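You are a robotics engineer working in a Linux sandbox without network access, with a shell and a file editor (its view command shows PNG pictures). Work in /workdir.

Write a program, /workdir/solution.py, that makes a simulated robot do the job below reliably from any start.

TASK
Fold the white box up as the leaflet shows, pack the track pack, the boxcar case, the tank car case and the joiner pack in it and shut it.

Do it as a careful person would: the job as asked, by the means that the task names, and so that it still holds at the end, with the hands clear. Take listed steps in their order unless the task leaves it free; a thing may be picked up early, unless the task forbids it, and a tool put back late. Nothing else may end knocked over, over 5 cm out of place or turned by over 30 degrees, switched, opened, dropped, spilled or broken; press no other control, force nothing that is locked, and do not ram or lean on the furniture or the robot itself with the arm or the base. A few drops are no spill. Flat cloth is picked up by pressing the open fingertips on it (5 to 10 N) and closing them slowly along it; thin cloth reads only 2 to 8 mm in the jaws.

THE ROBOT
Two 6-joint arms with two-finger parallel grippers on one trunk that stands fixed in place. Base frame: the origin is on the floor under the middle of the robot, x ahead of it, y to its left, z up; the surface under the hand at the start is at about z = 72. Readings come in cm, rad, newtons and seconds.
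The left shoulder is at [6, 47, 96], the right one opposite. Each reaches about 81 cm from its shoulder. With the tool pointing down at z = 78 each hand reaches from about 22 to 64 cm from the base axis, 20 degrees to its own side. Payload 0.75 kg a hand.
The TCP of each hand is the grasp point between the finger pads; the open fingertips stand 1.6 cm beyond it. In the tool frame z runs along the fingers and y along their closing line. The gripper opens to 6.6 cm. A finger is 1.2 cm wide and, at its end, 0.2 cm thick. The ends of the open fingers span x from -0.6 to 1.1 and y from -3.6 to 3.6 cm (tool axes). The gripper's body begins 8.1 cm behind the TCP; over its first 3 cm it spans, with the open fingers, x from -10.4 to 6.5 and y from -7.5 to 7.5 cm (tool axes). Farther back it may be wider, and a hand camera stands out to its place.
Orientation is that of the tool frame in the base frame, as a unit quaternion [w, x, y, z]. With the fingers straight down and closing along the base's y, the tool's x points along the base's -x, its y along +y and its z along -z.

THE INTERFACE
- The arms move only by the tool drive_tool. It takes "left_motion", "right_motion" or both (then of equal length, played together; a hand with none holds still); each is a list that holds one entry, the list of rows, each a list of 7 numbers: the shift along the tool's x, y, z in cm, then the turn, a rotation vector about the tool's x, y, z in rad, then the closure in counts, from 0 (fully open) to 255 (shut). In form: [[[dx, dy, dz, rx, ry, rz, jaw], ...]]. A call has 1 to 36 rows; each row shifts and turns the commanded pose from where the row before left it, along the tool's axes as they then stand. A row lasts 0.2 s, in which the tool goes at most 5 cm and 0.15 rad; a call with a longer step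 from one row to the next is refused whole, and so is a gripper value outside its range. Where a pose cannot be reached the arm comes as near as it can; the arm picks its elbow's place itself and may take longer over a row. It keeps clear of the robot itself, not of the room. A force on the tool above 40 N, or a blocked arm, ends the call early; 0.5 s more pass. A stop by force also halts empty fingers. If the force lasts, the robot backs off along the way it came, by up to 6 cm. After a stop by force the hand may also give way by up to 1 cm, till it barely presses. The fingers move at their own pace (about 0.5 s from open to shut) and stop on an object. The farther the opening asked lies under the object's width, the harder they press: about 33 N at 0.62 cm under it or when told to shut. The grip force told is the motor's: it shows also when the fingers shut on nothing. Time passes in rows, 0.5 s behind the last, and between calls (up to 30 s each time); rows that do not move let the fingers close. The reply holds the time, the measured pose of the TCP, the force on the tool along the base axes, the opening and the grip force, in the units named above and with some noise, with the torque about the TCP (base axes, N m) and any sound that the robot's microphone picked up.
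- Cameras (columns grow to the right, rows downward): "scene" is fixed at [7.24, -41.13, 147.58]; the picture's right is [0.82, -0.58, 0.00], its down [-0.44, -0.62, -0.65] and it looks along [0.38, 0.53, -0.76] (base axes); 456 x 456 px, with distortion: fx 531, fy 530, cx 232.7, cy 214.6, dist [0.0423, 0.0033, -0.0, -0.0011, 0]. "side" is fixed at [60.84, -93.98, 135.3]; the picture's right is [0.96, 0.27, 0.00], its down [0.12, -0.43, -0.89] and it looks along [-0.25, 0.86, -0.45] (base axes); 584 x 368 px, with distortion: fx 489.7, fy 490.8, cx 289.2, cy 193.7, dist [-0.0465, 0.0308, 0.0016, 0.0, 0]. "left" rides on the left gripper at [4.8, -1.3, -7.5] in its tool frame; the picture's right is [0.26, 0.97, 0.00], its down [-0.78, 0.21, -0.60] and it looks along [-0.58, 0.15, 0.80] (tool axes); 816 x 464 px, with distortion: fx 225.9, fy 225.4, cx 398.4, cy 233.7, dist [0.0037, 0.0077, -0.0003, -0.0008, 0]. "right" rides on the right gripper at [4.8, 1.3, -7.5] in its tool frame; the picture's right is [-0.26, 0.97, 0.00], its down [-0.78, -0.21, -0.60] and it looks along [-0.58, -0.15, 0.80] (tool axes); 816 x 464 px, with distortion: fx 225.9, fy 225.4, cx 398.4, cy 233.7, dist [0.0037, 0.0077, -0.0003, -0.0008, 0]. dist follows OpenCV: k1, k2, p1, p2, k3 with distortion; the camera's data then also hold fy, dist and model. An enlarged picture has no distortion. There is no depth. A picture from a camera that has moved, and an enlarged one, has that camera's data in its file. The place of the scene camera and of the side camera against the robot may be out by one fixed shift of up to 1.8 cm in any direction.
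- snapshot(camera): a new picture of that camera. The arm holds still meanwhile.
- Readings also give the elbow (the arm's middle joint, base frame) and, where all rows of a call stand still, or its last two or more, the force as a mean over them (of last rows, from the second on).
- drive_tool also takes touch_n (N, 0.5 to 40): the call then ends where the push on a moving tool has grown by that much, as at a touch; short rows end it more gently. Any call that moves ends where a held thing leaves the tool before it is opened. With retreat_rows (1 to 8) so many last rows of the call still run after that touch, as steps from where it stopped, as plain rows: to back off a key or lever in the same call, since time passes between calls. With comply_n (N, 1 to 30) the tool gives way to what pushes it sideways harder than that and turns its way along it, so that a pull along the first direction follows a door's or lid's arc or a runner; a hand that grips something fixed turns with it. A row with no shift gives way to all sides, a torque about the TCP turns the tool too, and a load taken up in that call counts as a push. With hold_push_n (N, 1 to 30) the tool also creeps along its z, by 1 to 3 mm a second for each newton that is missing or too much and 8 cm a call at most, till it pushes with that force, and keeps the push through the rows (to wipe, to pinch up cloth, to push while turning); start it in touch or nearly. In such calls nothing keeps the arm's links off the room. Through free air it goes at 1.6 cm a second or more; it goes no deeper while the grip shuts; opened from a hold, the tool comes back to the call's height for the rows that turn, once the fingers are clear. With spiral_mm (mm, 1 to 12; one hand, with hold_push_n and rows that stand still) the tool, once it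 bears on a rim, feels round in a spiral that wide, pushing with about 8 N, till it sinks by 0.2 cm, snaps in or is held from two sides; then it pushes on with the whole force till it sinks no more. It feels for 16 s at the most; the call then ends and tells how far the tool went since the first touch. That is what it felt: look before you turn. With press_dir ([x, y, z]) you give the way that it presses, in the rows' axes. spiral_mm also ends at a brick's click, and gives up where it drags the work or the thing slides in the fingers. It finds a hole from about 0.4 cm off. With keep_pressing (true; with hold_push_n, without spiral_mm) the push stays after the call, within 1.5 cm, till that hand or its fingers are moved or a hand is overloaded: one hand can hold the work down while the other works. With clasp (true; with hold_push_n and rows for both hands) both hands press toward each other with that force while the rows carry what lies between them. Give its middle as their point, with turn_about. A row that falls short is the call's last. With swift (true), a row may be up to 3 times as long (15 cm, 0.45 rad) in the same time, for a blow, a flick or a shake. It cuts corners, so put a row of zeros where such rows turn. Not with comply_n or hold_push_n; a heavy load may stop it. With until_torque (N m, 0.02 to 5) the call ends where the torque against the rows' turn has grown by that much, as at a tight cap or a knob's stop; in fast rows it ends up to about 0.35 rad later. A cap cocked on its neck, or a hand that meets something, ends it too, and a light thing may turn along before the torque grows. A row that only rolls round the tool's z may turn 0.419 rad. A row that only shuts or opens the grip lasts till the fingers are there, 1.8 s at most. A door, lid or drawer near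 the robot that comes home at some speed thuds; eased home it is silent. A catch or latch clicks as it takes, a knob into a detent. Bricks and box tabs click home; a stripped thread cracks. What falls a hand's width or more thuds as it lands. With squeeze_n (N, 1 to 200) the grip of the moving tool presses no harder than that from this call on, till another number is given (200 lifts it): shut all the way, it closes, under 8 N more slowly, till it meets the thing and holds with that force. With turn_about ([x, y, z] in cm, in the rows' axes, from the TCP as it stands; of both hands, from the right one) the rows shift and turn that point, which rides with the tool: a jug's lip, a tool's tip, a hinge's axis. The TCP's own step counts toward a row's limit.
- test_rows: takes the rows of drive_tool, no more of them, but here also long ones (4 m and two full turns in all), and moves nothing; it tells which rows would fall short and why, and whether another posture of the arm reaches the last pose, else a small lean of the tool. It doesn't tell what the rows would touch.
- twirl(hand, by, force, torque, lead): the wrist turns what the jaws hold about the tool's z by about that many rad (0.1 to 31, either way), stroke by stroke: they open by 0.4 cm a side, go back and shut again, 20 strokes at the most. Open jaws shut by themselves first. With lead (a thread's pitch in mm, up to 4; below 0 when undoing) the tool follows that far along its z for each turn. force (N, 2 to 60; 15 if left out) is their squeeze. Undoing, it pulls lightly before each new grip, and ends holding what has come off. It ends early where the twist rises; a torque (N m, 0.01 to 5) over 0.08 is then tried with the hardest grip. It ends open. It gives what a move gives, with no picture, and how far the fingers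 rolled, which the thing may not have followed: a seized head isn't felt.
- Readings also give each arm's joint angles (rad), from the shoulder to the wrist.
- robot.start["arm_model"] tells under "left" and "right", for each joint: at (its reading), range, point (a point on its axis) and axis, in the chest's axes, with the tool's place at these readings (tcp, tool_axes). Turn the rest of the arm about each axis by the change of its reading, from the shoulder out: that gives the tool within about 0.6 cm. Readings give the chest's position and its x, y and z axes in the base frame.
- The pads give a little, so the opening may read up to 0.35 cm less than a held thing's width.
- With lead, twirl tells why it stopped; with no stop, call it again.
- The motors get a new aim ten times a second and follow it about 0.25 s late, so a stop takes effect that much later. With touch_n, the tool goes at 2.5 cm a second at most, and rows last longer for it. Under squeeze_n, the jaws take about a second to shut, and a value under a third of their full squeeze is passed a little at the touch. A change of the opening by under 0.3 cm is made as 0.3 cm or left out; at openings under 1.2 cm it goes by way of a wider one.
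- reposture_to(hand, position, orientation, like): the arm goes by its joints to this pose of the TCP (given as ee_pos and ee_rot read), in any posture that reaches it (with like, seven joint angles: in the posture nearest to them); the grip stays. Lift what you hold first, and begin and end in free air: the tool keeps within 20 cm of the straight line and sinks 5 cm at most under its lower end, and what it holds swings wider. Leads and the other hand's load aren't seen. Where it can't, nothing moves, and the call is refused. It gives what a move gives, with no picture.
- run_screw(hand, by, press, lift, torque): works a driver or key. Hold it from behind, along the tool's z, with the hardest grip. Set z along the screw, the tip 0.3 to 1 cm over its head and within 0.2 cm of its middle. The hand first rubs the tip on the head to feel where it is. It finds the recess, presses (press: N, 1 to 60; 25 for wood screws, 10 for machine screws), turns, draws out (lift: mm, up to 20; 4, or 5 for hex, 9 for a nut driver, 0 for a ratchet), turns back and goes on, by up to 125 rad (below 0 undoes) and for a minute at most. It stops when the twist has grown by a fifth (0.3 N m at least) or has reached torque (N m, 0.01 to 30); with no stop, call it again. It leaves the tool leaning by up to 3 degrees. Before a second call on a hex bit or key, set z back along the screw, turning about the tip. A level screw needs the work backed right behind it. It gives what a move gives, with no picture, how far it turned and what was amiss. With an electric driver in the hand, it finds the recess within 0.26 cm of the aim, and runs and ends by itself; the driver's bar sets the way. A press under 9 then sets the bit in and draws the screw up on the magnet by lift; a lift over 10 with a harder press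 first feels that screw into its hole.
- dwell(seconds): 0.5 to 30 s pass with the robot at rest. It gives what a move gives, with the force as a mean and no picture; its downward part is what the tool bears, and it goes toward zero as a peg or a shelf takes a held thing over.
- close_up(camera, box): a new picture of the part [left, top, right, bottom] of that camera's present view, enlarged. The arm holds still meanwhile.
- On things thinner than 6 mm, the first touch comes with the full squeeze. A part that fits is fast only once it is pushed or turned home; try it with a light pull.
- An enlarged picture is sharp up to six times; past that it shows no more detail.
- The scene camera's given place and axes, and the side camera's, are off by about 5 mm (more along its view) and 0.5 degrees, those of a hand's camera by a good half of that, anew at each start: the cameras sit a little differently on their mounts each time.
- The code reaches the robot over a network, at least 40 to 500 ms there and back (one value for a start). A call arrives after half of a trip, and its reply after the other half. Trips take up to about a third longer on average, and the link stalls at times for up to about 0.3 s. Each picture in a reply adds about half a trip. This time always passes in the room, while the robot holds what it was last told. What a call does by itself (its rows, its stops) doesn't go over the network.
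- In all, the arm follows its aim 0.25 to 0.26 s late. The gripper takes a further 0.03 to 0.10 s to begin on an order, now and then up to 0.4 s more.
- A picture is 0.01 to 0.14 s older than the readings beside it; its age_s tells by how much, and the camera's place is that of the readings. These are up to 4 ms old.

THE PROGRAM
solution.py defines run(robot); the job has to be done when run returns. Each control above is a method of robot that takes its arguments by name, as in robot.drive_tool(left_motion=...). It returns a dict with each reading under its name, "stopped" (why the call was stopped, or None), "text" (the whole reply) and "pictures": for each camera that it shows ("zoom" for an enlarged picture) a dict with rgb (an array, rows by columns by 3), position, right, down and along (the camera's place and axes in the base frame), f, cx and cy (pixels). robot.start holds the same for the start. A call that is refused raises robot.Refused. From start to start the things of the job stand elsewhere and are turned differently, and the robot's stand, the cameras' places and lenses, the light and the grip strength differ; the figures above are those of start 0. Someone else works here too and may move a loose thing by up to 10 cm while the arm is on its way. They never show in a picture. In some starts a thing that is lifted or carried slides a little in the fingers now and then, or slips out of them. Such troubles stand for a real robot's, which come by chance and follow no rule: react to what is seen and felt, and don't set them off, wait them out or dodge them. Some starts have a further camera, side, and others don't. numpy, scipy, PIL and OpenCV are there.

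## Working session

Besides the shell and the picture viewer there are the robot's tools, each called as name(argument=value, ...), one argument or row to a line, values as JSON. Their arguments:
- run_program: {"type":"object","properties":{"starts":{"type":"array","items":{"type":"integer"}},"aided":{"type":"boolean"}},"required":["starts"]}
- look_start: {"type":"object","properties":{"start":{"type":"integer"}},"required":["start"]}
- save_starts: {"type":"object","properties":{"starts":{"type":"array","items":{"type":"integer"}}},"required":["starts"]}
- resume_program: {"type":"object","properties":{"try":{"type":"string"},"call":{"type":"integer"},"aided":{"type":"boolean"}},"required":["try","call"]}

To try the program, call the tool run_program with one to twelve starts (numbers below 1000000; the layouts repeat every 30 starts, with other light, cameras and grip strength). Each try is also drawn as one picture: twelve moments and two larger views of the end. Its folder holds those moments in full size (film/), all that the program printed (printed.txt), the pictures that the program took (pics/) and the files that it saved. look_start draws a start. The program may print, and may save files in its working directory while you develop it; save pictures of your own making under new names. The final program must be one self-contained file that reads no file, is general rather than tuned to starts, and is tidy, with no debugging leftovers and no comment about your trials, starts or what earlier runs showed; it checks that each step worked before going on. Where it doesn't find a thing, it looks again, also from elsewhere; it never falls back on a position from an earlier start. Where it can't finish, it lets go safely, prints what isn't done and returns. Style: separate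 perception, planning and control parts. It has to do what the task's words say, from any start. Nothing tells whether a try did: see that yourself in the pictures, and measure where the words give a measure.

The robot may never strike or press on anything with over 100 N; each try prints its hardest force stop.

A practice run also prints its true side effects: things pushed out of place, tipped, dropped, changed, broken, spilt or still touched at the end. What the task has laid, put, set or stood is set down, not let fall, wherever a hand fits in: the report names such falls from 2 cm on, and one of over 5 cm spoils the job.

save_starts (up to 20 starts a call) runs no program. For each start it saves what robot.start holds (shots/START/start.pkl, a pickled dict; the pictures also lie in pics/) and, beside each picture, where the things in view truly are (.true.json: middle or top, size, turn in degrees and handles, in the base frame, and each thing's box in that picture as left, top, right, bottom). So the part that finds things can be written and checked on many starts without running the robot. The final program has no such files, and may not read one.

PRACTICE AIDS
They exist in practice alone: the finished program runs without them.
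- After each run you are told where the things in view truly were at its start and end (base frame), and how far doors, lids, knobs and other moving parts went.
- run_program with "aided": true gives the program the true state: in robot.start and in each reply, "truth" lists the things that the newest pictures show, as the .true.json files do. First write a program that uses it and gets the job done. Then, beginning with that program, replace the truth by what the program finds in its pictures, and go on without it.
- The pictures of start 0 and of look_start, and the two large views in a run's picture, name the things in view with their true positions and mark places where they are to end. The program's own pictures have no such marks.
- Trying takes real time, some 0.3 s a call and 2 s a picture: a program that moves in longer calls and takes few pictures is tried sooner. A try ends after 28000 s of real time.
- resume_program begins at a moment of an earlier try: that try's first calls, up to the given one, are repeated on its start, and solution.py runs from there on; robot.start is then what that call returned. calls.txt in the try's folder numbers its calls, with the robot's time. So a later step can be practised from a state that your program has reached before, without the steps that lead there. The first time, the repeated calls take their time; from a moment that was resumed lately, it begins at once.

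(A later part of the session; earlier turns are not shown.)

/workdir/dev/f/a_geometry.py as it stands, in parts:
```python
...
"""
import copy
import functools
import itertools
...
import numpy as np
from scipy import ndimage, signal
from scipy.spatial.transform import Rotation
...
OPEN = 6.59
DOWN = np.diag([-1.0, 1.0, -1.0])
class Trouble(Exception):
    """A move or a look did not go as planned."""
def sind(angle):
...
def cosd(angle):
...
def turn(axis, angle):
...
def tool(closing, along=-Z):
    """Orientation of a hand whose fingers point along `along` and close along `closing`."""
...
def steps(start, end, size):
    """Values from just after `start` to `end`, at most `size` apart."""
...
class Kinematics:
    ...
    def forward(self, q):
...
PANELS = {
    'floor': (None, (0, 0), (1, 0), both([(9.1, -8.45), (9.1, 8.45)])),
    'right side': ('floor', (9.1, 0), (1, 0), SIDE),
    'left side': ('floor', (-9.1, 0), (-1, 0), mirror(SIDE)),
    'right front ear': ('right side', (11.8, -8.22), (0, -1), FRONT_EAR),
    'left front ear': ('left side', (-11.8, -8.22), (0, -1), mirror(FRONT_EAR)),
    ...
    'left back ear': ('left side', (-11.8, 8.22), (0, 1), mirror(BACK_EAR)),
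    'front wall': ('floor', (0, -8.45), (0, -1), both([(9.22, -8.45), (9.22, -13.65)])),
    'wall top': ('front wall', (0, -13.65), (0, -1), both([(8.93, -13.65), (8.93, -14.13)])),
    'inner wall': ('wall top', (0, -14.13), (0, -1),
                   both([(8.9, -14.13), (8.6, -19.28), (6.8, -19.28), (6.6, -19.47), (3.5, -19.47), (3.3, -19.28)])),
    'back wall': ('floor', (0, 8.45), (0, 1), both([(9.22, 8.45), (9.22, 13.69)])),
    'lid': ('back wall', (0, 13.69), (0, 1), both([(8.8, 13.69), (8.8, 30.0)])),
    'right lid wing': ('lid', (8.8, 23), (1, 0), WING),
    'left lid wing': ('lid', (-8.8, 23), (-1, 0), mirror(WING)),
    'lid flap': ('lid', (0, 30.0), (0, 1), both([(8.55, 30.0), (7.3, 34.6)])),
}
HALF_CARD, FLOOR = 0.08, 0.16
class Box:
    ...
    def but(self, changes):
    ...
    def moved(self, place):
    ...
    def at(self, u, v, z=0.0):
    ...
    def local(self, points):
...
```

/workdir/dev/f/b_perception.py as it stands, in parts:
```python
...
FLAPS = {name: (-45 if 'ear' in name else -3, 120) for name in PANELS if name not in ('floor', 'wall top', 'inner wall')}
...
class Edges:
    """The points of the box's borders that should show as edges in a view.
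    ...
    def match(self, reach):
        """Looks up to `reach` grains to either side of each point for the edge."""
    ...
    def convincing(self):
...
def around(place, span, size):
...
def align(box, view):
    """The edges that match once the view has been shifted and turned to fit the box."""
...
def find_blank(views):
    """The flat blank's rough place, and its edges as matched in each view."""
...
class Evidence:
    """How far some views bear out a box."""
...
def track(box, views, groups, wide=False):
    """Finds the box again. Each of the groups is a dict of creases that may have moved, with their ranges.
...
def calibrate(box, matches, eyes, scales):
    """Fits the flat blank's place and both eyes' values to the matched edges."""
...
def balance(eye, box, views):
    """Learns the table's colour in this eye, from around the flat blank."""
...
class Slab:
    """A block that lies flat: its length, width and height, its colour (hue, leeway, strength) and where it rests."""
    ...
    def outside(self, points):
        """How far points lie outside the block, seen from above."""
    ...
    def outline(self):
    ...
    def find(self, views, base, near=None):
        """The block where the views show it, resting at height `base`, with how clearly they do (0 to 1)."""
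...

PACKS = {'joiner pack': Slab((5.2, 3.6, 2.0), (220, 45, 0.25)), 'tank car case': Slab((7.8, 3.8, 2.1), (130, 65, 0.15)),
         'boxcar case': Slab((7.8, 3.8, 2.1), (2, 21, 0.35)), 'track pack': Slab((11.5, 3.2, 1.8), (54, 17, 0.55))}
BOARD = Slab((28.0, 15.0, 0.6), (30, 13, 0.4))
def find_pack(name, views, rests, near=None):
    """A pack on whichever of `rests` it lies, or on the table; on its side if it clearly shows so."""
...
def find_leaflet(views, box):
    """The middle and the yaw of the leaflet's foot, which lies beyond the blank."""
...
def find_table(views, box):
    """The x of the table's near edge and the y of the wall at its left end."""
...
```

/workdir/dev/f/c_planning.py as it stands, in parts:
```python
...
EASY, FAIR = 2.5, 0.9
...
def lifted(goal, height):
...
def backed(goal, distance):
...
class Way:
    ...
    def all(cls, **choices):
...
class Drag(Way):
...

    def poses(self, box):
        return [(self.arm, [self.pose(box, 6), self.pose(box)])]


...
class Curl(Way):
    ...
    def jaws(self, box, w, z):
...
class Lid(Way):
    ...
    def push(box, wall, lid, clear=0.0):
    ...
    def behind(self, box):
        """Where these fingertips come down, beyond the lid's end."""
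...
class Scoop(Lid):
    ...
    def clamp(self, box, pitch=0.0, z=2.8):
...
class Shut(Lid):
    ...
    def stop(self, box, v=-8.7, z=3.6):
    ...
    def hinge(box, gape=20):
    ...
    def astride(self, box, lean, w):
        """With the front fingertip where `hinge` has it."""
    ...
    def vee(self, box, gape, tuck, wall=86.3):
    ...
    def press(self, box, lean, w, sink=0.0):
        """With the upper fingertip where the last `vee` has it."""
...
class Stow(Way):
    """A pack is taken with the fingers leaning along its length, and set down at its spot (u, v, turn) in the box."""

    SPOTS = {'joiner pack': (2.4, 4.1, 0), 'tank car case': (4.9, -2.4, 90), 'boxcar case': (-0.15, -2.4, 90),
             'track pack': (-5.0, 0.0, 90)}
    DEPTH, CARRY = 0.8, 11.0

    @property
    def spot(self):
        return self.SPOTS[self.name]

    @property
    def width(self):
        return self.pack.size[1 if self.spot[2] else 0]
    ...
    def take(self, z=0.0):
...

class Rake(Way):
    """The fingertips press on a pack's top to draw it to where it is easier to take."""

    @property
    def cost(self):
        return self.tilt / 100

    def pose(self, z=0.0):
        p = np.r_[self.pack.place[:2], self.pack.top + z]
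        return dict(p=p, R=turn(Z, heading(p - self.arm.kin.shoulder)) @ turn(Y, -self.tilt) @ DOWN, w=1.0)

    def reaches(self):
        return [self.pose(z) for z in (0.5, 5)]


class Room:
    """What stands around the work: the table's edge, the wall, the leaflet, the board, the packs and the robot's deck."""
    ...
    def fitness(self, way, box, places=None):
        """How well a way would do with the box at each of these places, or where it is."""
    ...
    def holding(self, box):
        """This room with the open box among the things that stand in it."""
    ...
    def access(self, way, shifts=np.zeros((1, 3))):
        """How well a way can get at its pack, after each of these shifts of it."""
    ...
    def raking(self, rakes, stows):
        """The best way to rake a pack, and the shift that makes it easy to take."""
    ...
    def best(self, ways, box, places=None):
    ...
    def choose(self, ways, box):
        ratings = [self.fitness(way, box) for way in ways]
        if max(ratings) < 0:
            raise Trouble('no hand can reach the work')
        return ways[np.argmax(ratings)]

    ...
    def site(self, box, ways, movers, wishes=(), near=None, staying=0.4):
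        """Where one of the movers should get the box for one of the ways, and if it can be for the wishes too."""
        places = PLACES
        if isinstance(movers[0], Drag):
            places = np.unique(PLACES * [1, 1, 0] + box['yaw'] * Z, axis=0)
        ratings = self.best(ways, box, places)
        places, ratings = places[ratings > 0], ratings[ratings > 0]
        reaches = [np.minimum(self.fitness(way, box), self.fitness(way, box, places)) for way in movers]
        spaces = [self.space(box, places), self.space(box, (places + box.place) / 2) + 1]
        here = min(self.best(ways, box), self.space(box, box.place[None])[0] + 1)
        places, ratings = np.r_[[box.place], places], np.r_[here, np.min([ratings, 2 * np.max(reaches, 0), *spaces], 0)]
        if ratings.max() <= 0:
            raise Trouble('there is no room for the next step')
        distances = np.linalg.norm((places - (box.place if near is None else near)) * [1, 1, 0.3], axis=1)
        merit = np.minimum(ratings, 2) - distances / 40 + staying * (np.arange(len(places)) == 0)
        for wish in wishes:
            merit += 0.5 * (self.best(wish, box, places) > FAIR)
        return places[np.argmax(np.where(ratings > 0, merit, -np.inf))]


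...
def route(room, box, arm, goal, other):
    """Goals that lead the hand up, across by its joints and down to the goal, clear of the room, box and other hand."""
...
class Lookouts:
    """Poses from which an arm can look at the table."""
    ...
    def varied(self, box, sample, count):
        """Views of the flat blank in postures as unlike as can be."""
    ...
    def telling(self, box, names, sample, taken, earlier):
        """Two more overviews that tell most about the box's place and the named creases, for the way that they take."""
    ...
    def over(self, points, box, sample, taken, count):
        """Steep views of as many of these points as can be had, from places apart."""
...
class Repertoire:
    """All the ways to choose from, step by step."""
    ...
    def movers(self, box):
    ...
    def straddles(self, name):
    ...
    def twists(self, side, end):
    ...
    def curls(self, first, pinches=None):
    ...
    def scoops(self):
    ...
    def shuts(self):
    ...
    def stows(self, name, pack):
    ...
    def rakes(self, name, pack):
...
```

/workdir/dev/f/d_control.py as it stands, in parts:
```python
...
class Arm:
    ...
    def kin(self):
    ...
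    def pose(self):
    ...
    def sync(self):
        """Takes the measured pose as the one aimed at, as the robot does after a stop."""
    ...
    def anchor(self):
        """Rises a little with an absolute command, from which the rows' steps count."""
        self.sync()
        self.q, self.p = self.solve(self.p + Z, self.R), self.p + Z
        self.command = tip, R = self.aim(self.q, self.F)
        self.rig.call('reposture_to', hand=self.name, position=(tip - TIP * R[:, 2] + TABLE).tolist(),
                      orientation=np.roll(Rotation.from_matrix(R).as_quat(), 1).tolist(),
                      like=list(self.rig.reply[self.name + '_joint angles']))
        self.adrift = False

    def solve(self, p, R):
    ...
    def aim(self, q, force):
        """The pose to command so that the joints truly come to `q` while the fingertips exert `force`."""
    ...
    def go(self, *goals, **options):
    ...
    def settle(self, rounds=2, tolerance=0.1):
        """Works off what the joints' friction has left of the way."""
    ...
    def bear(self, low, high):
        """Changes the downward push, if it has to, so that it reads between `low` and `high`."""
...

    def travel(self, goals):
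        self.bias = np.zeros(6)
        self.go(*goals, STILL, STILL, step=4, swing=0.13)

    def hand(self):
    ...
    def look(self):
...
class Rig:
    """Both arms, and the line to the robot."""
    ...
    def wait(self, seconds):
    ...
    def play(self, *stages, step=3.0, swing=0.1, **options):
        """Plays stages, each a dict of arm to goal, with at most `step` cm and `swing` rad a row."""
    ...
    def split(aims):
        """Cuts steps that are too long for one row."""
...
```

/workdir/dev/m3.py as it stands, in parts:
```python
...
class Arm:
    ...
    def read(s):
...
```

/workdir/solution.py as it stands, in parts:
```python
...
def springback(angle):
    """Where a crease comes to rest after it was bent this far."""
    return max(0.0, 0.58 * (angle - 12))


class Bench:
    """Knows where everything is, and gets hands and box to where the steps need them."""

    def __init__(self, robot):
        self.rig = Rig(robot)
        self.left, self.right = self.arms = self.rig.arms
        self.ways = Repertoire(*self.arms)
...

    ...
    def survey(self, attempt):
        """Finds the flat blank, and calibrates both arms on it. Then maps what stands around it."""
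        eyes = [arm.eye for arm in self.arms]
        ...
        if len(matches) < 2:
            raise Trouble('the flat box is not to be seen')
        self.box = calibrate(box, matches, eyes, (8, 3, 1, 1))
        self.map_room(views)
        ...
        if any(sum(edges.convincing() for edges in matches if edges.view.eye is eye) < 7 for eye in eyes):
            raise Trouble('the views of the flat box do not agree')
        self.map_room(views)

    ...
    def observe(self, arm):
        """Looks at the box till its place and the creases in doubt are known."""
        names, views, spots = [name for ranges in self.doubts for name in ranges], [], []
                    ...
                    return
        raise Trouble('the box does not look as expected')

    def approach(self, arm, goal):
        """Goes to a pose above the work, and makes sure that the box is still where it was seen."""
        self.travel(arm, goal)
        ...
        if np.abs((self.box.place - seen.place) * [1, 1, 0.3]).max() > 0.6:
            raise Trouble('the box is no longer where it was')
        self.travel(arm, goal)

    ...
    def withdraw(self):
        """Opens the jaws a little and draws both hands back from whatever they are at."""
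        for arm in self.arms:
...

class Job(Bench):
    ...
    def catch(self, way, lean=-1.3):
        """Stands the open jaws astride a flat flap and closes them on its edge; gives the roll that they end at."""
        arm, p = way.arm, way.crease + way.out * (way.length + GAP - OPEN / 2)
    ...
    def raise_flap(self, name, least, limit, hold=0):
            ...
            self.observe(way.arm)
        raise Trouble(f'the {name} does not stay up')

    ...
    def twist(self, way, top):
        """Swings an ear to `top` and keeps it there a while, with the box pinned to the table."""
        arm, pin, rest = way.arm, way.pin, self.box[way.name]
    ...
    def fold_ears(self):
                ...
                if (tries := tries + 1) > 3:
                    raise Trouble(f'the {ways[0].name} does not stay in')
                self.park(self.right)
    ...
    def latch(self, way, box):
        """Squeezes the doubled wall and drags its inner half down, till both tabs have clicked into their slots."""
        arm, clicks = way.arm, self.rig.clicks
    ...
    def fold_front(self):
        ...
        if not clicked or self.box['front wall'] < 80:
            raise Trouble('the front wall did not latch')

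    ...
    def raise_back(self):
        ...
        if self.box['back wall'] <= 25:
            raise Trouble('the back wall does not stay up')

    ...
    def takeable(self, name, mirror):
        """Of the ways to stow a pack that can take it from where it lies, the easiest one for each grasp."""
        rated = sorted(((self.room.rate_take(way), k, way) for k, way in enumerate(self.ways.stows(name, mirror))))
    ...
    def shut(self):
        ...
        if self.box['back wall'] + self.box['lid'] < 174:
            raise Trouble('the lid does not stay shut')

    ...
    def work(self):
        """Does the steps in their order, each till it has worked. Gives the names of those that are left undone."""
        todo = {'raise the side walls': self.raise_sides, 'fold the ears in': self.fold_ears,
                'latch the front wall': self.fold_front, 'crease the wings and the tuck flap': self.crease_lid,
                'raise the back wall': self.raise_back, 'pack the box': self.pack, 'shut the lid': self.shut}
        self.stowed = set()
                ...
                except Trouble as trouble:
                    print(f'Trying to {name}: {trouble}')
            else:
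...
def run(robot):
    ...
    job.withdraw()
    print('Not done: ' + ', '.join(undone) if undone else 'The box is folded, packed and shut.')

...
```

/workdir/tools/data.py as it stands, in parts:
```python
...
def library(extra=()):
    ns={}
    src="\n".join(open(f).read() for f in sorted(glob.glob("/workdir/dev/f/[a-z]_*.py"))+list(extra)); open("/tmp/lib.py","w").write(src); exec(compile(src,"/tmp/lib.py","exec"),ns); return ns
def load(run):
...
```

```bash
cd /workdir && cat > dev/f/e_job.py <<'EOF'
# ======================================================================================================================
# The job
# ======================================================================================================================


class Bench:
    """Knows where everything is, and gets hands and box to where the steps need them."""

    def __init__(self, robot):
        self.rig = Rig(robot)
        self.left, self.right = self.arms = self.rig.arms
        self.ways = Repertoire(*self.arms)
        self.box = self.room = None
        self.views, self.doubts, self.samples, self.lookouts = [], (), {}, {}
        self.attempt = 0

    def other(self, arm):
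        return self.right if arm is self.left else self.left

    def travel(self, arm, goal):
        if arm.adrift and arm.p[2] > 6:
            with contextlib.suppress(Trouble):
                arm.anchor()
        arm.travel(route(self.room, self.box, arm, goal, self.other(arm).hand()))

    def park(self, arm):
        goal = dict(p=np.array([29.0, 47.0 if arm is self.left else -36.0, 25.0]), R=DOWN, w=OPEN)
        if np.linalg.norm(arm.p - goal['p']) > 3:
            self.travel(arm, goal)

    def looks(self, arm, goals):
        views = []
        for goal in goals:
            self.travel(arm, goal)
            views.append(arm.look())
        return views

    def first_looks(self):
        views, shift = [], np.array([-3.0, 4.0, 1.0]) * (0, 1, -1)[self.attempt % 3]
        for arm in self.arms:
            arm.anchor()
        for x, ys, spins in ((36, (30, -20), (0, 0)), (40, (25, -22), (-90, 90)), (40, (42, -5), (70, -70))):
            goals = {arm: dict(q=arm.solve(np.array([x, y, 24.0]) + shift, turn(Z, spin) @ DOWN), w=OPEN)
                     for arm, y, spin in zip(self.arms, ys, spins)}
            self.rig.play(goals, STILL, STILL, step=4, swing=0.13)
            views += [arm.look() for arm in self.arms]
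        self.samples = dict(zip(self.arms, views))
        return views

    def survey(self):
        """Finds the flat blank, and calibrates both arms on it. Then maps what stands around it."""
        eyes, views = [arm.eye for arm in self.arms], self.first_looks()
        box, matches = find_blank(views)
        matches = [edges for edges in matches if edges.convincing()]
        if len(matches) < 2:
            raise Trouble('the flat box is not to be seen')
        self.box = calibrate(box, matches, eyes, (8, 3, 1, 1))
        self.map_room(views)
        for arm in self.arms:
            self.park(self.other(arm))
            for goal in self.lookouts[arm].varied(self.box, self.samples[arm], 8):
                views += self.looks(arm, [goal])
                matches += [edges for edges in [align(self.box, views[-1])] if edges.convincing()]
                self.box = calibrate(self.box, matches, eyes, (3, 1))
        for reach in (3, 2):
            matches = [Edges(self.box, view).match(reach) for view in views]
            self.box = calibrate(self.box, matches, eyes, (0.7,))
        if any(sum(edges.convincing() for edges in matches if edges.view.eye is eye) < 7 for eye in eyes):
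            raise Trouble('the views of the flat box do not agree')
        self.map_room(views)
        self.views = views

    def map_room(self, views):
        for arm in self.arms:
            balance(arm.eye, self.box, views)
            arm.p, arm.R = arm.kin.forward(arm.q)
        self.room = Room(*find_table(views, self.box), find_leaflet(views, self.box))
        if (board := BOARD.find(views, 0.0)).clearness > 0.2:
            self.room.slabs['board'] = board
        for name in PACKS:
            self.spot(name, views)
        self.lookouts = {arm: Lookouts(arm, self.room) for arm in self.arms}

    def spot(self, name, views, near=None):
        """Notes where the views show a pack, if they show it clearly."""
        rests = filter(None, [self.room.slabs.get('board'), Slab((17.4, 16.2, FLOOR), place=self.box.place)])
        if (pack := find_pack(name, views, rests, near)).clearness > 0.3:
            self.room.slabs[name] = pack
        return pack.clearness > 0.3

    def expect(self, angles, *doubts):
        """Notes the angles that a move should leave, and the creases (dicts of name to range) to look at after it."""
        self.box, self.doubts = self.box.but(angles), doubts

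    def observe(self, arm):
        """Looks at the box till its place and the creases in doubt are known."""
        names, views, spots = [name for ranges in self.doubts for name in ranges], [], []
        for looked in range(3):
            goals = self.lookouts[arm].telling(self.box, names, self.samples[arm], self.other(arm).hand(), spots)
            views, spots = views + self.looks(arm, goals), spots + [goal['p'] for goal in goals]
            for wide in False, True:
                box = track(self.box, views, self.doubts, wide)
                evidence = Evidence(box, views)
                lenient = looked == 2 and self.attempt >= 2
                known = not any(map(evidence.denies, names)) if lenient else all(map(evidence.confirms, names))
                if known and evidence.share() > 0.6 - 0.05 * looked:
                    self.box, self.views, self.doubts = box, views, ()
                    return
        raise Trouble('the box does not look as expected')

    def approach(self, arm, goal):
        """Goes to a pose above the work, and makes sure that the box is still where it was seen."""
        self.travel(arm, goal)
        seen = self.box
        if Evidence(seen, [arm.look()]).share() > 0.5:
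            return
        self.observe(arm)
        if np.abs((self.box.place - seen.place) * [1, 1, 0.3]).max() > 0.6:
            raise Trouble('the box is no longer where it was')
        self.travel(arm, goal)

    def arrange(self, ways, wishes=(), near=None):
        """Moves the box, if need be, to where one of the ways is easy. Gives the best way."""
        for moves in range(4):
            choosy = self.attempt >= 2 and not moves
            if near is None and not choosy and self.room.best(ways, self.box) > FAIR:
                break
            place = self.room.site(self.box, ways, self.ways.movers(self.box), wishes, near, 0.0 if choosy else 0.4)
            if np.allclose(place, self.box.place):
                break
            self.shift(place)
            near = None
        return self.room.choose(ways, self.box)

    def shift(self, place):
        ends = np.array([self.box.place, place])
        way = max(self.ways.movers(self.box), key=lambda way: self.room.fitness(way, self.box, ends).min())
        arm, path = way.arm, [self.box.moved(ends[0] + (ends[1] - ends[0]) * t) for t in steps(0, 1, 0.25)]
        self.park(self.other(arm))
        if isinstance(way, Drag):
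            self.approach(arm, way.pose(self.box, 6))
            arm.land(way.pose(self.box), 10)
            self.box = path[-1]
            arm.go(*map(way.pose, path), STILL, step=1.2)
            arm.go(dict(way.pose(self.box, 2), F=0 * Z))
        else:
            self.pinch(way)
            self.box = path[-1]
            arm.go(*[way.pose(box, 3.4) for box in path], STILL, STILL, step=1.5, swing=0.06)
            arm.settle()
            arm.let_go(4.5)
        self.observe(arm)

    def pinch(self, way):
        arm = way.arm
        self.approach(arm, dict(backed(way.pose(self.box), 4.2), w=3.0))
        arm.settle()
        arm.go(way.pose(self.box), step=1)
        arm.go(dict(w=0), STILL, squeeze_n=200)

    def withdraw(self):
        """Opens the jaws a little and draws both hands back from whatever they are at."""
        for arm in self.arms:
            for distance in (7, 4, 2):
                with contextlib.suppress(Trouble):
                    if arm.p[2] < 20:
                        arm.let_go(distance, min(OPEN, max(arm.width, 1) + 1))
                    break

    def look_afresh(self):
        """After trouble: hands off, and nothing is taken for granted about the box's place and its loose flaps."""
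        self.withdraw()
        if self.views:
            self.doubts = [ranges if len(ranges) > 1 else {name: FLAPS[name] for name in ranges}
                           for ranges in self.doubts]
            self.park(self.right)
            self.observe(self.left)


class Creasing(Bench):
    """Bends up the flaps whose creases lie on the table."""

    GAP = 0.55

    @staticmethod
    def springback(angle):
        """Where a crease comes to rest after it was bent this far."""
        return max(0.0, 0.58 * (angle - 12))

    @staticmethod
    def stance(way):
        """How far the outer fingertip stands beyond the flat flap's edge, and the tool's roll."""
        p, R = way.arm.pose()
        return way.out @ (p - way.crease) + way.arm.width / 2 - way.length, np.degrees(np.arcsin(R[:, 2] @ way.out))

    def catch(self, way, lean=-1.3):
        """Stands the open jaws astride a flat flap and closes them on its edge; gives the roll that they end at."""
        arm, p = way.arm, way.crease + way.out * (way.length + self.GAP - OPEN / 2)
        arm.go(dict(p=p + 0.8 * Z, R=way.tool(-3), w=OPEN), STILL, STILL)
        arm.settle()
        for landing in range(3):
            arm.go(dict(p=p, F=-12 * Z), step=0.5)
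            gap = self.stance(way)[0]
            if abs(gap - self.GAP) < 0.25 or landing == 2:
                break
            p = p + way.out * (self.GAP - gap)
            arm.go(dict(F=0 * Z), dict(p=p + 0.5 * Z), STILL)
        arm.go(dict(R=way.tool(lean)), STILL)
        arm.bear(22, 28)
        roll, error = lean, lean - self.stance(way)[1]
        if abs(error) > 0.25:
            roll += 1.3 * error
            arm.go(dict(R=way.tool(roll)), STILL)
        sweep = [dict(R=way.tool(roll + 0.3 * k), p=p - way.out * gap / 2 * min(1, k / 4)) for k in range(1, 7)]
        arm.go(*[goal for move in [dict(w=way.length - 0.4), *sweep] for goal in (move, STILL)], squeeze_n=6)
        return roll + 1.8

    def lift_edge(self, way):
        """Raises a flat flap by the friction on its edge, to leave it a little bent. Tells if the edge held."""
        arm, roll = way.arm, self.catch(way)
        w = arm.width
        inside, held = w / 2 - way.out @ (arm.p - way.crease), w > way.length + 0.05
        for top, squeeze in (2.5, 6), (5, 9), (8, 11), (13, 12), (20, 12):
            if held:
                arm.go(*[way.pose(inside, t, w) for t in steps(roll, top, 1.5)], squeeze_n=squeeze)
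                arm.bear(14, 31)
                roll, held = top, arm.width > way.length - 0.2
        w = max(arm.width, way.length)
        arm.go(dict(F=0.7 * arm.F), *[way.pose(inside, t, w) for t in steps(roll, min(roll, 7), 5)],
               *way.release(inside, min(roll, 6), w + 0.5))
        return roll > 13

    def rock(self, way, rest, limit, hold):
        """Rolls the hand over its inner fingertip, which bends a flap on; from half way up, shuts it to `limit`."""
        arm, length = way.arm, way.length
        inside, start = min(OPEN - 0.45 - length * cosd(rest), length - 0.45), min(2.0, rest - 5)
        height = length * sind(rest - start) - inside * sind(start)

        def lead(roll):
            """The flap's angle against the line between the fingertips."""
            sine = min(1, (height + inside * sind(roll)) / length, sind(rest + (90 - rest) * roll / 46))
            return np.degrees(np.arcsin(sine))

        def span(roll):
            return inside * cosd(roll) + length * cosd(lead(roll))

        def gripping(roll):
            return dict(way.pose(inside, roll, span(roll)), w=span(roll) - np.interp(lead(roll), [45, 65], [0.9, 0.1]))

        tilt = max([10] + [roll for roll in range(10, 47) if roll + lead(roll) <= limit])
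        top = tilt + lead(tilt)
        arm.go(dict(way.pose(inside, start, OPEN, 0.6), w=OPEN), STILL, STILL, step=2)
        arm.settle(tolerance=0.12)
        arm.go(dict(way.pose(inside, start, OPEN), F=-14 * Z), step=0.5)
        arm.bear(18, 26)
        arm.go(dict(gripping(start), w=span(start)), gripping(start), STILL, STILL, squeeze_n=9)
        arm.go(*map(gripping, steps(start, tilt, 3.5)))
        if hold and rest > 45:
            narrowest = inside * (cosd(tilt) - sind(tilt) * np.tan(np.radians(limit - 90 - tilt)))
            folds = [dict(way.pose(inside, tilt, w), w=w) for w in steps(span(tilt), max(0.3, narrowest), 0.35)]
            arm.bear(10, 28)
            arm.go(*folds, STILL, STILL, squeeze_n=200)
            self.rig.wait(hold)
            arm.go(*folds[::-2])
            top = limit
        back = [roll for roll in steps(tilt, start, 5) if roll + lead(roll) > self.springback(top) + 12] or [tilt]
        arm.go(dict(F=0.5 * arm.F), *map(gripping, back), *way.release(inside, back[-1], span(back[-1]) + 0.7))
        return self.springback(top)

    def unhand(self, way):
        """After a stop, frees the jaws from a flap without pulling at it."""
        arm, roll = way.arm, self.stance(way)[1]
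        inner = arm.pose()[0] - turn(way.axis, roll) @ way.out * arm.width / 2
        inside, z = way.out @ (way.crease - inner), max(inner[2], 0) + 0.25
        opening = [dict(way.pose(inside, roll, w, z), w=w) for w in steps(arm.width, OPEN, 0.5)]
        arm.go(dict(way.pose(inside, roll, arm.width, z), F=0 * Z), *opening, way.pose(inside, 2, OPEN, z),
               way.pose(inside, 2, OPEN, z + 2))

    def raise_flap(self, name, least, limit, hold=0, then=()):
        """Bends a flap again and again, till it stays up at `least` or more. The flaps in `then` come next."""
        for _ in range(14):
            rest = self.box[name]
            if rest >= least:
                return
            way = self.arrange(self.ways.straddles(name), [self.ways.straddles(later) for later in then])
            self.attempt = min(self.attempt, 1)
            self.park(self.other(way.arm))
            self.approach(way.arm, dict(way.aim(self.box).pose(1, 0, OPEN, 7), w=OPEN))
            way.aim(self.box)
            self.expect({}, {name: FLAPS[name]})
            try:
                if rest < 4.5:
                    expected = 6 * any(self.lift_edge(way) for _ in range(2))
                else:
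                    expected = self.rock(way, rest, limit + (least + 5 - rest) * (rest > 74), hold)
            except Trouble:
                self.unhand(way)
                raise
            ears = [{ear: (-45, 12)} for ear in PANELS if PANELS[ear][0] == name and expected > 70]
            self.expect({name: expected}, {name: (max(-3, rest - 15), expected + 24)}, *ears)
            self.observe(way.arm)
        raise Trouble(f'the {name} does not stay up')


class Folding(Creasing):
    """The leaflet's steps up to the open box."""

    def twist(self, way, top):
        """Swings an ear to `top` and keeps it there a while, with the box pinned to the table."""
        arm, pin, rest = way.arm, way.pin, self.box[way.name]
        self.approach(arm, dict(way.pose(self.box, rest, 7.5), w=3.0))
        box = self.box
        arm.settle()
        arm.go(way.pose(box, rest), step=1)
        self.travel(pin.arm, lifted(pin.pose(box), 1.5))
        pin.arm.settle()
        pin.arm.go(dict(pin.pose(box), F=-10 * Z), step=0.7)
        self.expect({way.name: 90}, {way.name: FLAPS[way.name]})
        arm.go(dict(w=0), STILL, squeeze_n=200)
        arm.go(*[way.pose(box, angle) for angle in steps(rest, top, 7.5)], STILL, STILL, swing=0.14)
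        self.rig.wait(4)
        arm.go(*[way.pose(box, angle) for angle in steps(top, 92, 7.5)], dict(w=2.5), STILL, way.pose(box, 92, 7.5),
               swing=0.14)
        pin.arm.go(dict(F=0 * Z), lifted(pin.pose(box), 5))
        self.park(pin.arm)

    def fold_ears(self):
        ears = [self.ways.twists(side, end) for side in (1, -1) for end in (-1, 1)]
        for k, ways in enumerate(ears):
            tries = 0
            while not 85 - self.attempt < (rest := self.box[ways[0].name]) < 99 + self.attempt:
                if (tries := tries + 1) > 3:
                    raise Trouble(f'the {ways[0].name} does not stay in')
                self.park(self.right)
                way = self.arrange(ways, ears[k + 1:k + 3])
                self.twist(way, 80 if rest > 95 else 154 + 4 * tries)
                self.observe(way.arm)

    def latch(self, way, box):
        """Squeezes the doubled wall and drags its inner half down, till both tabs have clicked into their slots."""
        arm = way.arm
        arm.settle(3)
        for w, z in (1.8, 1.6), (1.3, 1.3), (0.95, 1.0), (0.6, 0.7):
            arm.go(way.jaws(box, w, z), STILL, STILL, step=0.3)
        arm.go(dict(w=0), STILL, STILL)
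        for squeeze in 12, 20, 200, 12, 20, 200:
            arm.go(dict(w=1.0), STILL, way.jaws(box, 1.0, 2.0), STILL, STILL, step=0.5)
            arm.go(dict(w=0), STILL, STILL, squeeze_n=squeeze)
            arm.go(dict(p=arm.p - Z, F=-15 * Z), STILL, STILL, dict(F=0 * Z), step=0.3)
            if self.rig.clicks >= 2:
                return

    def latched(self):
        """Whether the front wall stands, and its tabs were heard or it has been pressed home time and again."""
        return self.box['front wall'] > 80 and (self.rig.clicks >= 2 or self.attempt >= 3)

    def fold_front(self):
        if self.latched():
            return
        shut = {'front wall': 90, 'wall top': 90, 'inner wall': 90}
        end = self.room.site(self.box.but(shut), self.ways.curls(False), self.ways.movers(self.box))
        pinch = self.room.choose(self.ways.curls(False), self.box.moved(end)).pinch
        self.arrange(self.ways.curls(True, [pinch]), near=end)
        way = self.room.choose(self.ways.curls(False, [pinch]), self.box.moved(end))
        self.park(self.right)
        self.pinch(pinch)
        start = self.box
        self.left.go(pinch.pose(start, roll=way.TILT), STILL, STILL, step=1, swing=0.05)
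        self.left.settle()
        self.travel(self.right, way.pose(start, way.UNDER[0]))
        self.right.settle()
        self.right.go(way.pose(start, way.UNDER[1]), STILL, STILL, step=0.7)
        self.right.settle()
        path = [(start.moved(start.place + (end - start.place) * key[0]), key) for key in way.RISE + way.OVER]
        self.box = start.moved(end)
        self.expect(shut, {'front wall': (0, 105)}, {'wall top': (0, 105), 'inner wall': (0, 105)})
        self.rig.play(*[{self.left: pinch.pose(box), self.right: way.pose(box, key)} for box, key in path],
                      STILL, STILL, step=0.7, swing=0.06)
        self.latch(way, self.box)
        if self.rig.clicks >= 2:
            self.expect({}, {'front wall': (30, 105)})
        self.right.let_go(9)
        self.left.let_go(5)
        self.park(self.right)
        self.observe(self.left)
        if not self.latched():
            raise Trouble('the front wall did not latch')

    def raise_back(self):
        """Bends the back wall up, and the lid a little. The wall stays half open for the packing."""
        if self.box['back wall'] > 25:
            return
        way, (left, right) = self.arrange(self.ways.scoops(), [self.ways.shuts()]), self.arms
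        self.park(left)
        self.approach(right, dict(way.clamp(self.box, z=7.5), w=2.5))
        box = self.box
        right.settle()
        right.go(way.clamp(box), step=1)
        right.settle()
        right.go(dict(w=0), STILL, squeeze_n=200)
        self.travel(left, way.behind(box))
        left.settle()
        right.go(way.clamp(box, way.PITCH), STILL, STILL, swing=0.05)
        left.go(dict(p=box.at(0, 26.5, 4.5)), step=1.5)
        self.expect({'back wall': 37, 'lid': 8}, {'back wall': (0, 70), 'lid': (-5, 35)})
        self.rig.play(*[{left: way.push(box, wall, 0), right: way.clamp(box, way.PITCH * share)}
                        for wall, share in ((20, 1), (30, 1), (40, 0.5), (50, 0))], step=1.5)
        rise = [way.push(box, min(90, angle), max(0, angle - 90)) for angle in steps(50, 115, 5)]
        left.go(*rise, step=1.5)
        self.rig.wait(6)
        left.go(*rise[::-1], *[way.push(box, wall, 0) for wall in steps(55, 20, 5)], way.behind(box), step=1.5)
        right.let_go(6)
        self.park(right)
        self.observe(left)
        if self.box['back wall'] <= 25:
            raise Trouble('the back wall does not stay up')


class Packing(Bench):
    """Lays the packs side by side into the open box."""

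    def __init__(self, robot):
        super().__init__(robot)
        self.waiting, self.tries = list(PACKS), dict.fromkeys(PACKS, 0)

    def inside(self, name):
        return name in self.room.slabs and self.room.slabs[name].base == FLOOR

    def seek(self, names):
        """Looks for packs where they were last seen, then further and further around."""
        slabs, middle = self.room.slabs, (self.box.place + 42 * X) / 2
        for looked, spread in enumerate((3, 12, 24, 24)):
            places = [slabs[name].place if name in slabs and looked < 2 else middle for name in names]
            cells = around(2 * Z, (spread, spread, 0), (spread / 2, spread / 2, 1))
            points = np.concatenate([cells + place * [1, 1, 0] for place in places])
            arm = self.left if (points[:, 1].mean() > 8) != (looked == 3) else self.right
            self.park(self.other(arm))
            goals = self.lookouts[arm].over(points, self.box, self.samples[arm], self.other(arm).hand(), 2 + looked)
            views = self.looks(arm, goals)
            if not (names := [name for name in names if not self.spot(name, views)]):
                return
        raise Trouble(f'the {names[0]} is not to be seen')

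    def strike_off(self, name):
        """Counts a pack as packed if it lies in the box, out of the way of the lid and of the packs still to come."""
        coming = [other for other in self.waiting if not self.inside(other)]
        if self.inside(name) and leeway(self.room.slabs[name], self.box, coming) > -0.12 * (self.tries[name] - 1):
            self.waiting.remove(name)
            del self.room.slabs[name]

    def grasps(self, name):
        """Of the ways to stow a pack that can take it from where it lies, the easiest one for each grasp."""
        ways, room = self.ways.stows(name, self.room.slabs[name]), self.room.holding(self.box)
        for way in ways:
            way.limit = room.access(way)[0]
        ways.sort(key=lambda way: way.limit)
        return list({(way.arm, way.lean, way.flip): way for way in ways if way.limit > 0.3}.values())

    def hover(self, way, goal):
        """Goes to a pose above a pack, and takes the pack's place from there."""
        self.park(self.other(way.arm))
        self.travel(way.arm, goal)
        before = way.pack.place
        if not self.spot(way.name, [way.arm.look()], before):
            raise Trouble(f'the {way.name} is no longer where it was')
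        way.pack = self.room.slabs[way.name]
        way.pack.place[2] = before[2] + (way.pack.place[2] - before[2] + 90) % 180 - 90
        if np.abs((way.pack.place - before) * [1, 1, 0.15]).max() > 1.5:
            raise Trouble(f'the {way.name} has moved')

    def rake(self, name):
        pack = self.room.slabs[name]
        way, shift = self.room.holding(self.box).raking(self.ways.rakes(name, pack), self.ways.stows(name, pack))
        self.hover(way, way.pose(5))
        way.arm.land(way.pose(), 8)
        self.room.slabs[name] = way.pack.at(way.pack.place + shift, way.pack.base)
        way.arm.go(dict(p=way.arm.p + shift), STILL, step=1)
        way.arm.go(dict(F=0 * Z), dict(p=way.arm.p + 3 * Z))

    def carry(self, way):
        arm, put = way.arm, way.put(self.box)
        arm.go(way.take(2.5), STILL)
        arm.settle()
        arm.go(way.take(0.3), STILL, step=1)
        arm.settle()
        arm.go(way.take(), dict(w=0), STILL, STILL, squeeze_n=22)
        across = dict(q=arm.solve(put['p'] + way.CARRY * Z, put['R']))
        for goals in [dict(way.take(1.5), w=0)], [dict(way.take(way.CARRY), w=0), across], [lifted(put, 6)]:
            if abs(arm.width - way.width + 0.15) > 0.5:
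                raise Trouble(f'the {way.name} is not in the jaws')
            arm.go(*goals, STILL, step=2.5)
        arm.settle()
        arm.go(lifted(put, 0.6), STILL, step=1.2)
        arm.settle()
        arm.go(lifted(put, -0.1), STILL, step=0.4)
        self.room.slabs[way.name] = laid(way.name, self.box)
        arm.go(*[dict(w=way.width + play) for play in (-0.15, 0.2, 0.55)], STILL)
        arm.go(backed(put, 3), lifted(backed(put, 3), 6), STILL, STILL, step=2)

    def stow(self, names):
        """Stows the first of these packs that is easy to take, or makes one easier to take."""
        grasps = {name: self.grasps(name) for name in names}
        name = max(names, key=lambda name: min(FAIR, max([0] + [way.limit for way in grasps[name]])))
        self.tries[name] += 1
        if not self.inside(name):
            if not grasps[name] or self.tries[name] % 4 == 0:
                return self.rake(name)
            self.arrange(grasps.pop(name), [*filter(None, grasps.values()), self.ways.shuts()])
        way = self.room.choose(self.grasps(name), self.box)
        self.hover(way, way.take(6))
        self.carry(way)
        view = way.arm.look()
        self.observe(way.arm)
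        if self.spot(name, [view, *self.views], self.room.slabs[name].place):
            self.strike_off(name)

    def fill(self):
        """Stows the packs that are waiting, beginning with any that lie amiss in the box."""
        for _ in range(12):
            if not self.waiting:
                return
            names = list(filter(self.inside, self.waiting) or self.waiting) or list(self.waiting)
            self.seek(names)
            for name in names:
                self.strike_off(name)
            if names := [name for name in names if name in self.waiting]:
                self.stow(names)
        raise Trouble('the packs do not get into place')

    def review(self):
        """Gets the box to where it can be shut, and makes sure that all packs still lie well in it."""
        self.fill()
        self.arrange(self.ways.shuts())
        self.waiting = list(PACKS)
        self.room.slabs.update({name: laid(name, self.box) for name in PACKS})
        self.fill()


class Shutting(Bench):
    """Shuts the lid, with its wings and its tuck flap inside."""

    def lower_lid(self, way, box):
        left = self.left
        self.travel(left, way.behind(box))
        walls = [min(20, box['back wall'] - 12), *steps(20, 90, 5)]
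        left.go(*[way.push(box, wall, 0) for wall in walls], STILL, step=1.5)
        left.go(*[way.push(box, 90, lid) for lid in steps(0, 48, 4)], STILL, step=1.5)
        left.go(*[way.push(box, 90, lid) for lid in steps(48, 74, 4)], STILL, step=1)
        left.go(way.astride(box, -8, 0), STILL, step=0.8)
        left.go(way.astride(box, -8, 6.55), STILL, step=0.4)
        left.go(way.astride(box, -20, 6.55), way.astride(box, -30, 6.55), swing=0.05)
        left.go(way.hinge(box), STILL, STILL, step=0.4)
        left.settle()

    def tuck_in(self, way, box):
        left, right = self.arms
        touch = way.vee(box, 20, box['lid flap'])
        right.go(way.stop(box, -12.5, 5.5), way.stop(box, -13.5, 10), backed(touch, 3.5), backed(touch, 1.5),
                 STILL, STILL)
        right.settle()
        right.go(touch, STILL, step=0.5)
        for gape, tuck in (20, 72), (20, 90), (19, 110), (15, 110), (11.5, 106):
            right.go(way.vee(box, gape, tuck), STILL, STILL, step=0.3)
            right.settle()
        right.go(way.press(box, 20, 4.6), way.press(box, 15, 6.5), STILL, step=0.5, swing=0.06)
        right.go(way.press(box, 15, 6.5, 2.2), dict(F=-5 * Z), STILL, STILL, step=0.4)
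        self.rig.wait(10)
        left.go(dict(p=left.p - 5 * left.R[:, 2]), step=0.7)
        right.go(dict(F=0 * Z), dict(p=right.p + 3 * Z), step=0.4)

    def is_shut(self):
        return self.box['back wall'] + self.box['lid'] > 174

    def shut(self):
        if self.is_shut():
            return
        way = self.arrange(self.ways.shuts())
        self.park(self.left)
        self.approach(self.right, way.stop(self.box, -12.5, 7.5))
        box = self.box
        self.right.go(way.stop(box, -10.5, 4.5), STILL)
        self.right.settle()
        self.right.go(way.stop(box), step=0.7)
        self.right.settle()
        self.expect({'back wall': 60, 'lid': 40}, {'back wall': (30, 90), 'lid': (5, 100)})
        self.lower_lid(way, box)
        self.tuck_in(way, box)
        self.expect({'back wall': 88, 'lid': 93}, *self.doubts)
        self.park(self.right)
        self.observe(self.left)
        if not self.is_shut():
            raise Trouble('the lid does not stay shut')


class Job(Folding, Packing, Shutting):
    def agenda(self):
        flap = functools.partial(functools.partial, self.raise_flap)
        return {'find the box': self.survey,
                'raise the right side wall': flap('right side', 83, 152, 10, ['left side']),
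                'raise the left side wall': flap('left side', 83, 152, 10),
                'fold the ears in': self.fold_ears,
                'latch the front wall': self.fold_front,
                'fold the right wing': flap('right lid wing', 92, 165, 8, ['left lid wing', 'lid flap']),
                'fold the left wing': flap('left lid wing', 92, 165, 8, ['lid flap']),
                'fold the tuck flap': flap('lid flap', 42, 104),
                'raise the back wall': self.raise_back,
                'pack the box': self.fill,
                'check the packs': self.review,
                'shut the lid': self.shut}

    def achieve(self, name, step):
        """Tries a step till it has worked, with a fresh look after any trouble. Tells if it has."""
        for attempt in range(9):
            self.attempt = attempt
            try:
                if attempt:
                    self.look_afresh()
                step()
                return True
            except (Trouble, ValueError) as trouble:
                print(f'Trying to {name}: {trouble}')
        return False

    def work(self):
        """Does the steps in their order and clears the hands. Gives the names of the steps that are left undone."""
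        agenda = self.agenda()
        undone = list(itertools.dropwhile(lambda name: self.achieve(name, agenda[name]), agenda))
        self.withdraw()
        for arm in self.arms if self.views else ():
            with contextlib.suppress(Trouble):
                self.park(arm)
        return undone


def run(robot):
    undone = Job(robot).work()
    print('Not done: ' + ', '.join(undone) if undone else 'The box is folded, packed and shut.')
EOF
python3 - <<'EOF'
import re
def sub(f,a,b,n=1):
    s=open(f).read(); assert s.count(a)>=1,(f,a); open(f,'w').write(s.replace(a,b) if n==0 else s.replace(a,b,n))
A,B,C,D,E=['/workdir/dev/f/'+x for x in 'a_geometry.py b_perception.py c_planning.py d_control.py e_job.py'.split()]
sub(A,'import copy\n','import contextlib\nimport copy\n')
sub(A,'from scipy import ndimage, signal','from scipy import ndimage')
sub(D,'''        """Rises a little with an absolute command, from which the rows' steps count."""
        self.sync()
        self.q, self.p = self.solve(self.p + Z, self.R), self.p + Z
        self.command = tip, R = self.aim(self.q, self.F)
''','''        """Rises a little with an absolute command, from which the rows' steps count."""
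        self.sync()
        q = self.solve(self.p + Z, self.R)
        tip, R = self.aim(q, self.F)
''')
sub(D,'''        self.adrift = False
''','''        self.q, self.p, self.command, self.adrift = q, self.p + Z, (tip, R), False
''')
sub(D,'''    def travel(self, goals):''','''    def land(self, goal, push):
        """Comes down on something and presses on it."""
        self.go(lifted(goal, 1.4), STILL)
        self.settle()
        self.go(dict(goal, F=-push * Z), step=0.7)

    def let_go(self, distance, w=2.5):
        self.go(dict(w=w), STILL, dict(p=self.p - distance * self.R[:, 2], F=0 * Z), step=1.5)

    def travel(self, goals):''')
sub(C,'''    def poses(self, box):
        self.aim(box)''','''    def release(self, inside, roll, span):
        """The jaws open to `span`, then all the way as the hand stands up and stops pressing."""
        return [dict(self.pose(inside, roll, span), w=span), dict(self.pose(inside, 1, OPEN), w=OPEN),
                dict(self.pose(inside, 1, OPEN, 0.6), F=0 * Z)]

    def poses(self, box):
        self.aim(box)''')
sub(C,'''    SPOTS = {'joiner pack': (2.4, 4.1, 0), 'tank car case': (4.9, -2.4, 90), 'boxcar case': (-0.15, -2.4, 90),
             'track pack': (-5.0, 0.0, 90)}
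''','''    SPOTS = {'track pack': (-5.0, 0.0, 90), 'boxcar case': (-0.15, -2.55, 90), 'tank car case': (4.9, -2.55, 90),
             'joiner pack': (2.4, 4.25, 0)}
''')
sub(C,'''class Rake(Way):''','''def laid(name, box):
    """A pack as it should lie in the box."""
    u, v, spin = Stow.SPOTS[name]
    return PACKS[name].at(box.at(u, v) + (box['yaw'] + spin) * Z, FLOOR)


def leeway(pack, box, coming):
    """How far a pack in the box keeps from where the wings, the tuck flap and the packs still to come need room."""
    u, v, _ = box.local(pack.outline()).T
    gaps = [laid(name, box).outside(pack.outline()).min() - 0.35 for name in coming]
    return min(8.2 - np.abs(u).max(), v.min() + 7.4, 8.3 - v.max(), *gaps)


class Rake(Way):''')
sub(C,"        if max(ratings) < 0:","        if max(ratings, default=-1) < 0:")
sub(C,"merit += 0.5 * (self.best(wish, box, places) > FAIR)","merit += 0.4 * (ratings > 1.2) * (self.best(wish, box, places) > FAIR)")
sub(B,"""PACKS = {'joiner pack': Slab((5.2, 3.6, 2.0), (220, 45, 0.25)), 'tank car case': Slab((7.8, 3.8, 2.1), (130, 65, 0.15)),
         'boxcar case': Slab((7.8, 3.8, 2.1), (2, 21, 0.35)), 'track pack': Slab((11.5, 3.2, 1.8), (54, 17, 0.55))}""","""PACKS = {'track pack': Slab((11.5, 3.2, 1.8), (54, 17, 0.55)),
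         'boxcar case': Slab((7.8, 3.8, 2.1), (2, 21, 0.35)),
         'tank car case': Slab((7.8, 3.8, 2.1), (130, 65, 0.15)),
         'joiner pack': Slab((5.2, 3.6, 2.0), (220, 45, 0.25))}""")
sub(E,"names = list(filter(self.inside, self.waiting) or self.waiting) or list(self.waiting)","names = list(filter(self.inside, self.waiting)) or list(self.waiting)")
EOF
grep -n "signal\." dev/f/*.py; grep -n "leeway" dev/f/b_perception.py; cat tools/data.py
```

```text
316:    """Fits the box's place and some creases (a dict of name to leeway) to the edges near where they are expected."""
390:    leeway = {**{name: 2 for name in FLAPS if abs(box[name]) > 5}, **dict.fromkeys(loose, 6)}
391:    box = refine(box, views, leeway, (4, 3))
397:    return refine(box, views, leeway, (2,))
442:    """A block that lies flat: its length, width and height, its colour (hue, leeway, strength) and where it rests."""
469:        hue, leeway, strength = self.colour
472:        gate = np.clip(3 - 3 * np.abs(np.angle(colour, deg=True)) / leeway, 0, 1)
"""offline access to logged runs"""
import pickle,glob,cv2,numpy as np,time
def library(extra=()):
    ns={}
    src="\n".join(open(f).read() for f in sorted(glob.glob("/workdir/dev/f/[a-z]_*.py"))+list(extra)); open("/tmp/lib.py","w").write(src); exec(compile(src,"/tmp/lib.py","exec"),ns); return ns
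def load(run):
    d=pickle.load(open(f'/workdir/runs/{run}/log.pkl','rb')); return d
def picture(p): return {**p,'rgb':cv2.imdecode(p['png'],1)}
class Fake:
    Refused=Exception
    def __init__(s,start): s.start=start
def sheet(ims,out='/workdir/pics/t.png',cols=3,w=600):
    ims=[cv2.resize(i,(w,int(i.shape[0]*w/i.shape[1])),interpolation=cv2.INTER_AREA) for i in ims]; h=max(i.shape[0] for i in ims)
    W=np.zeros((h*((len(ims)+cols-1)//cols),w*cols,3),np.uint8)
    for k,i in enumerate(ims): W[k//cols*h:k//cols*h+i.shape[0],k%cols*w:(k%cols+1)*w]=i if i.ndim==3 else i[...,None]
    cv2.imwrite(out,W[...,::-1])
np.set_printoptions(precision=2,suppress=True,linewidth=200)
```

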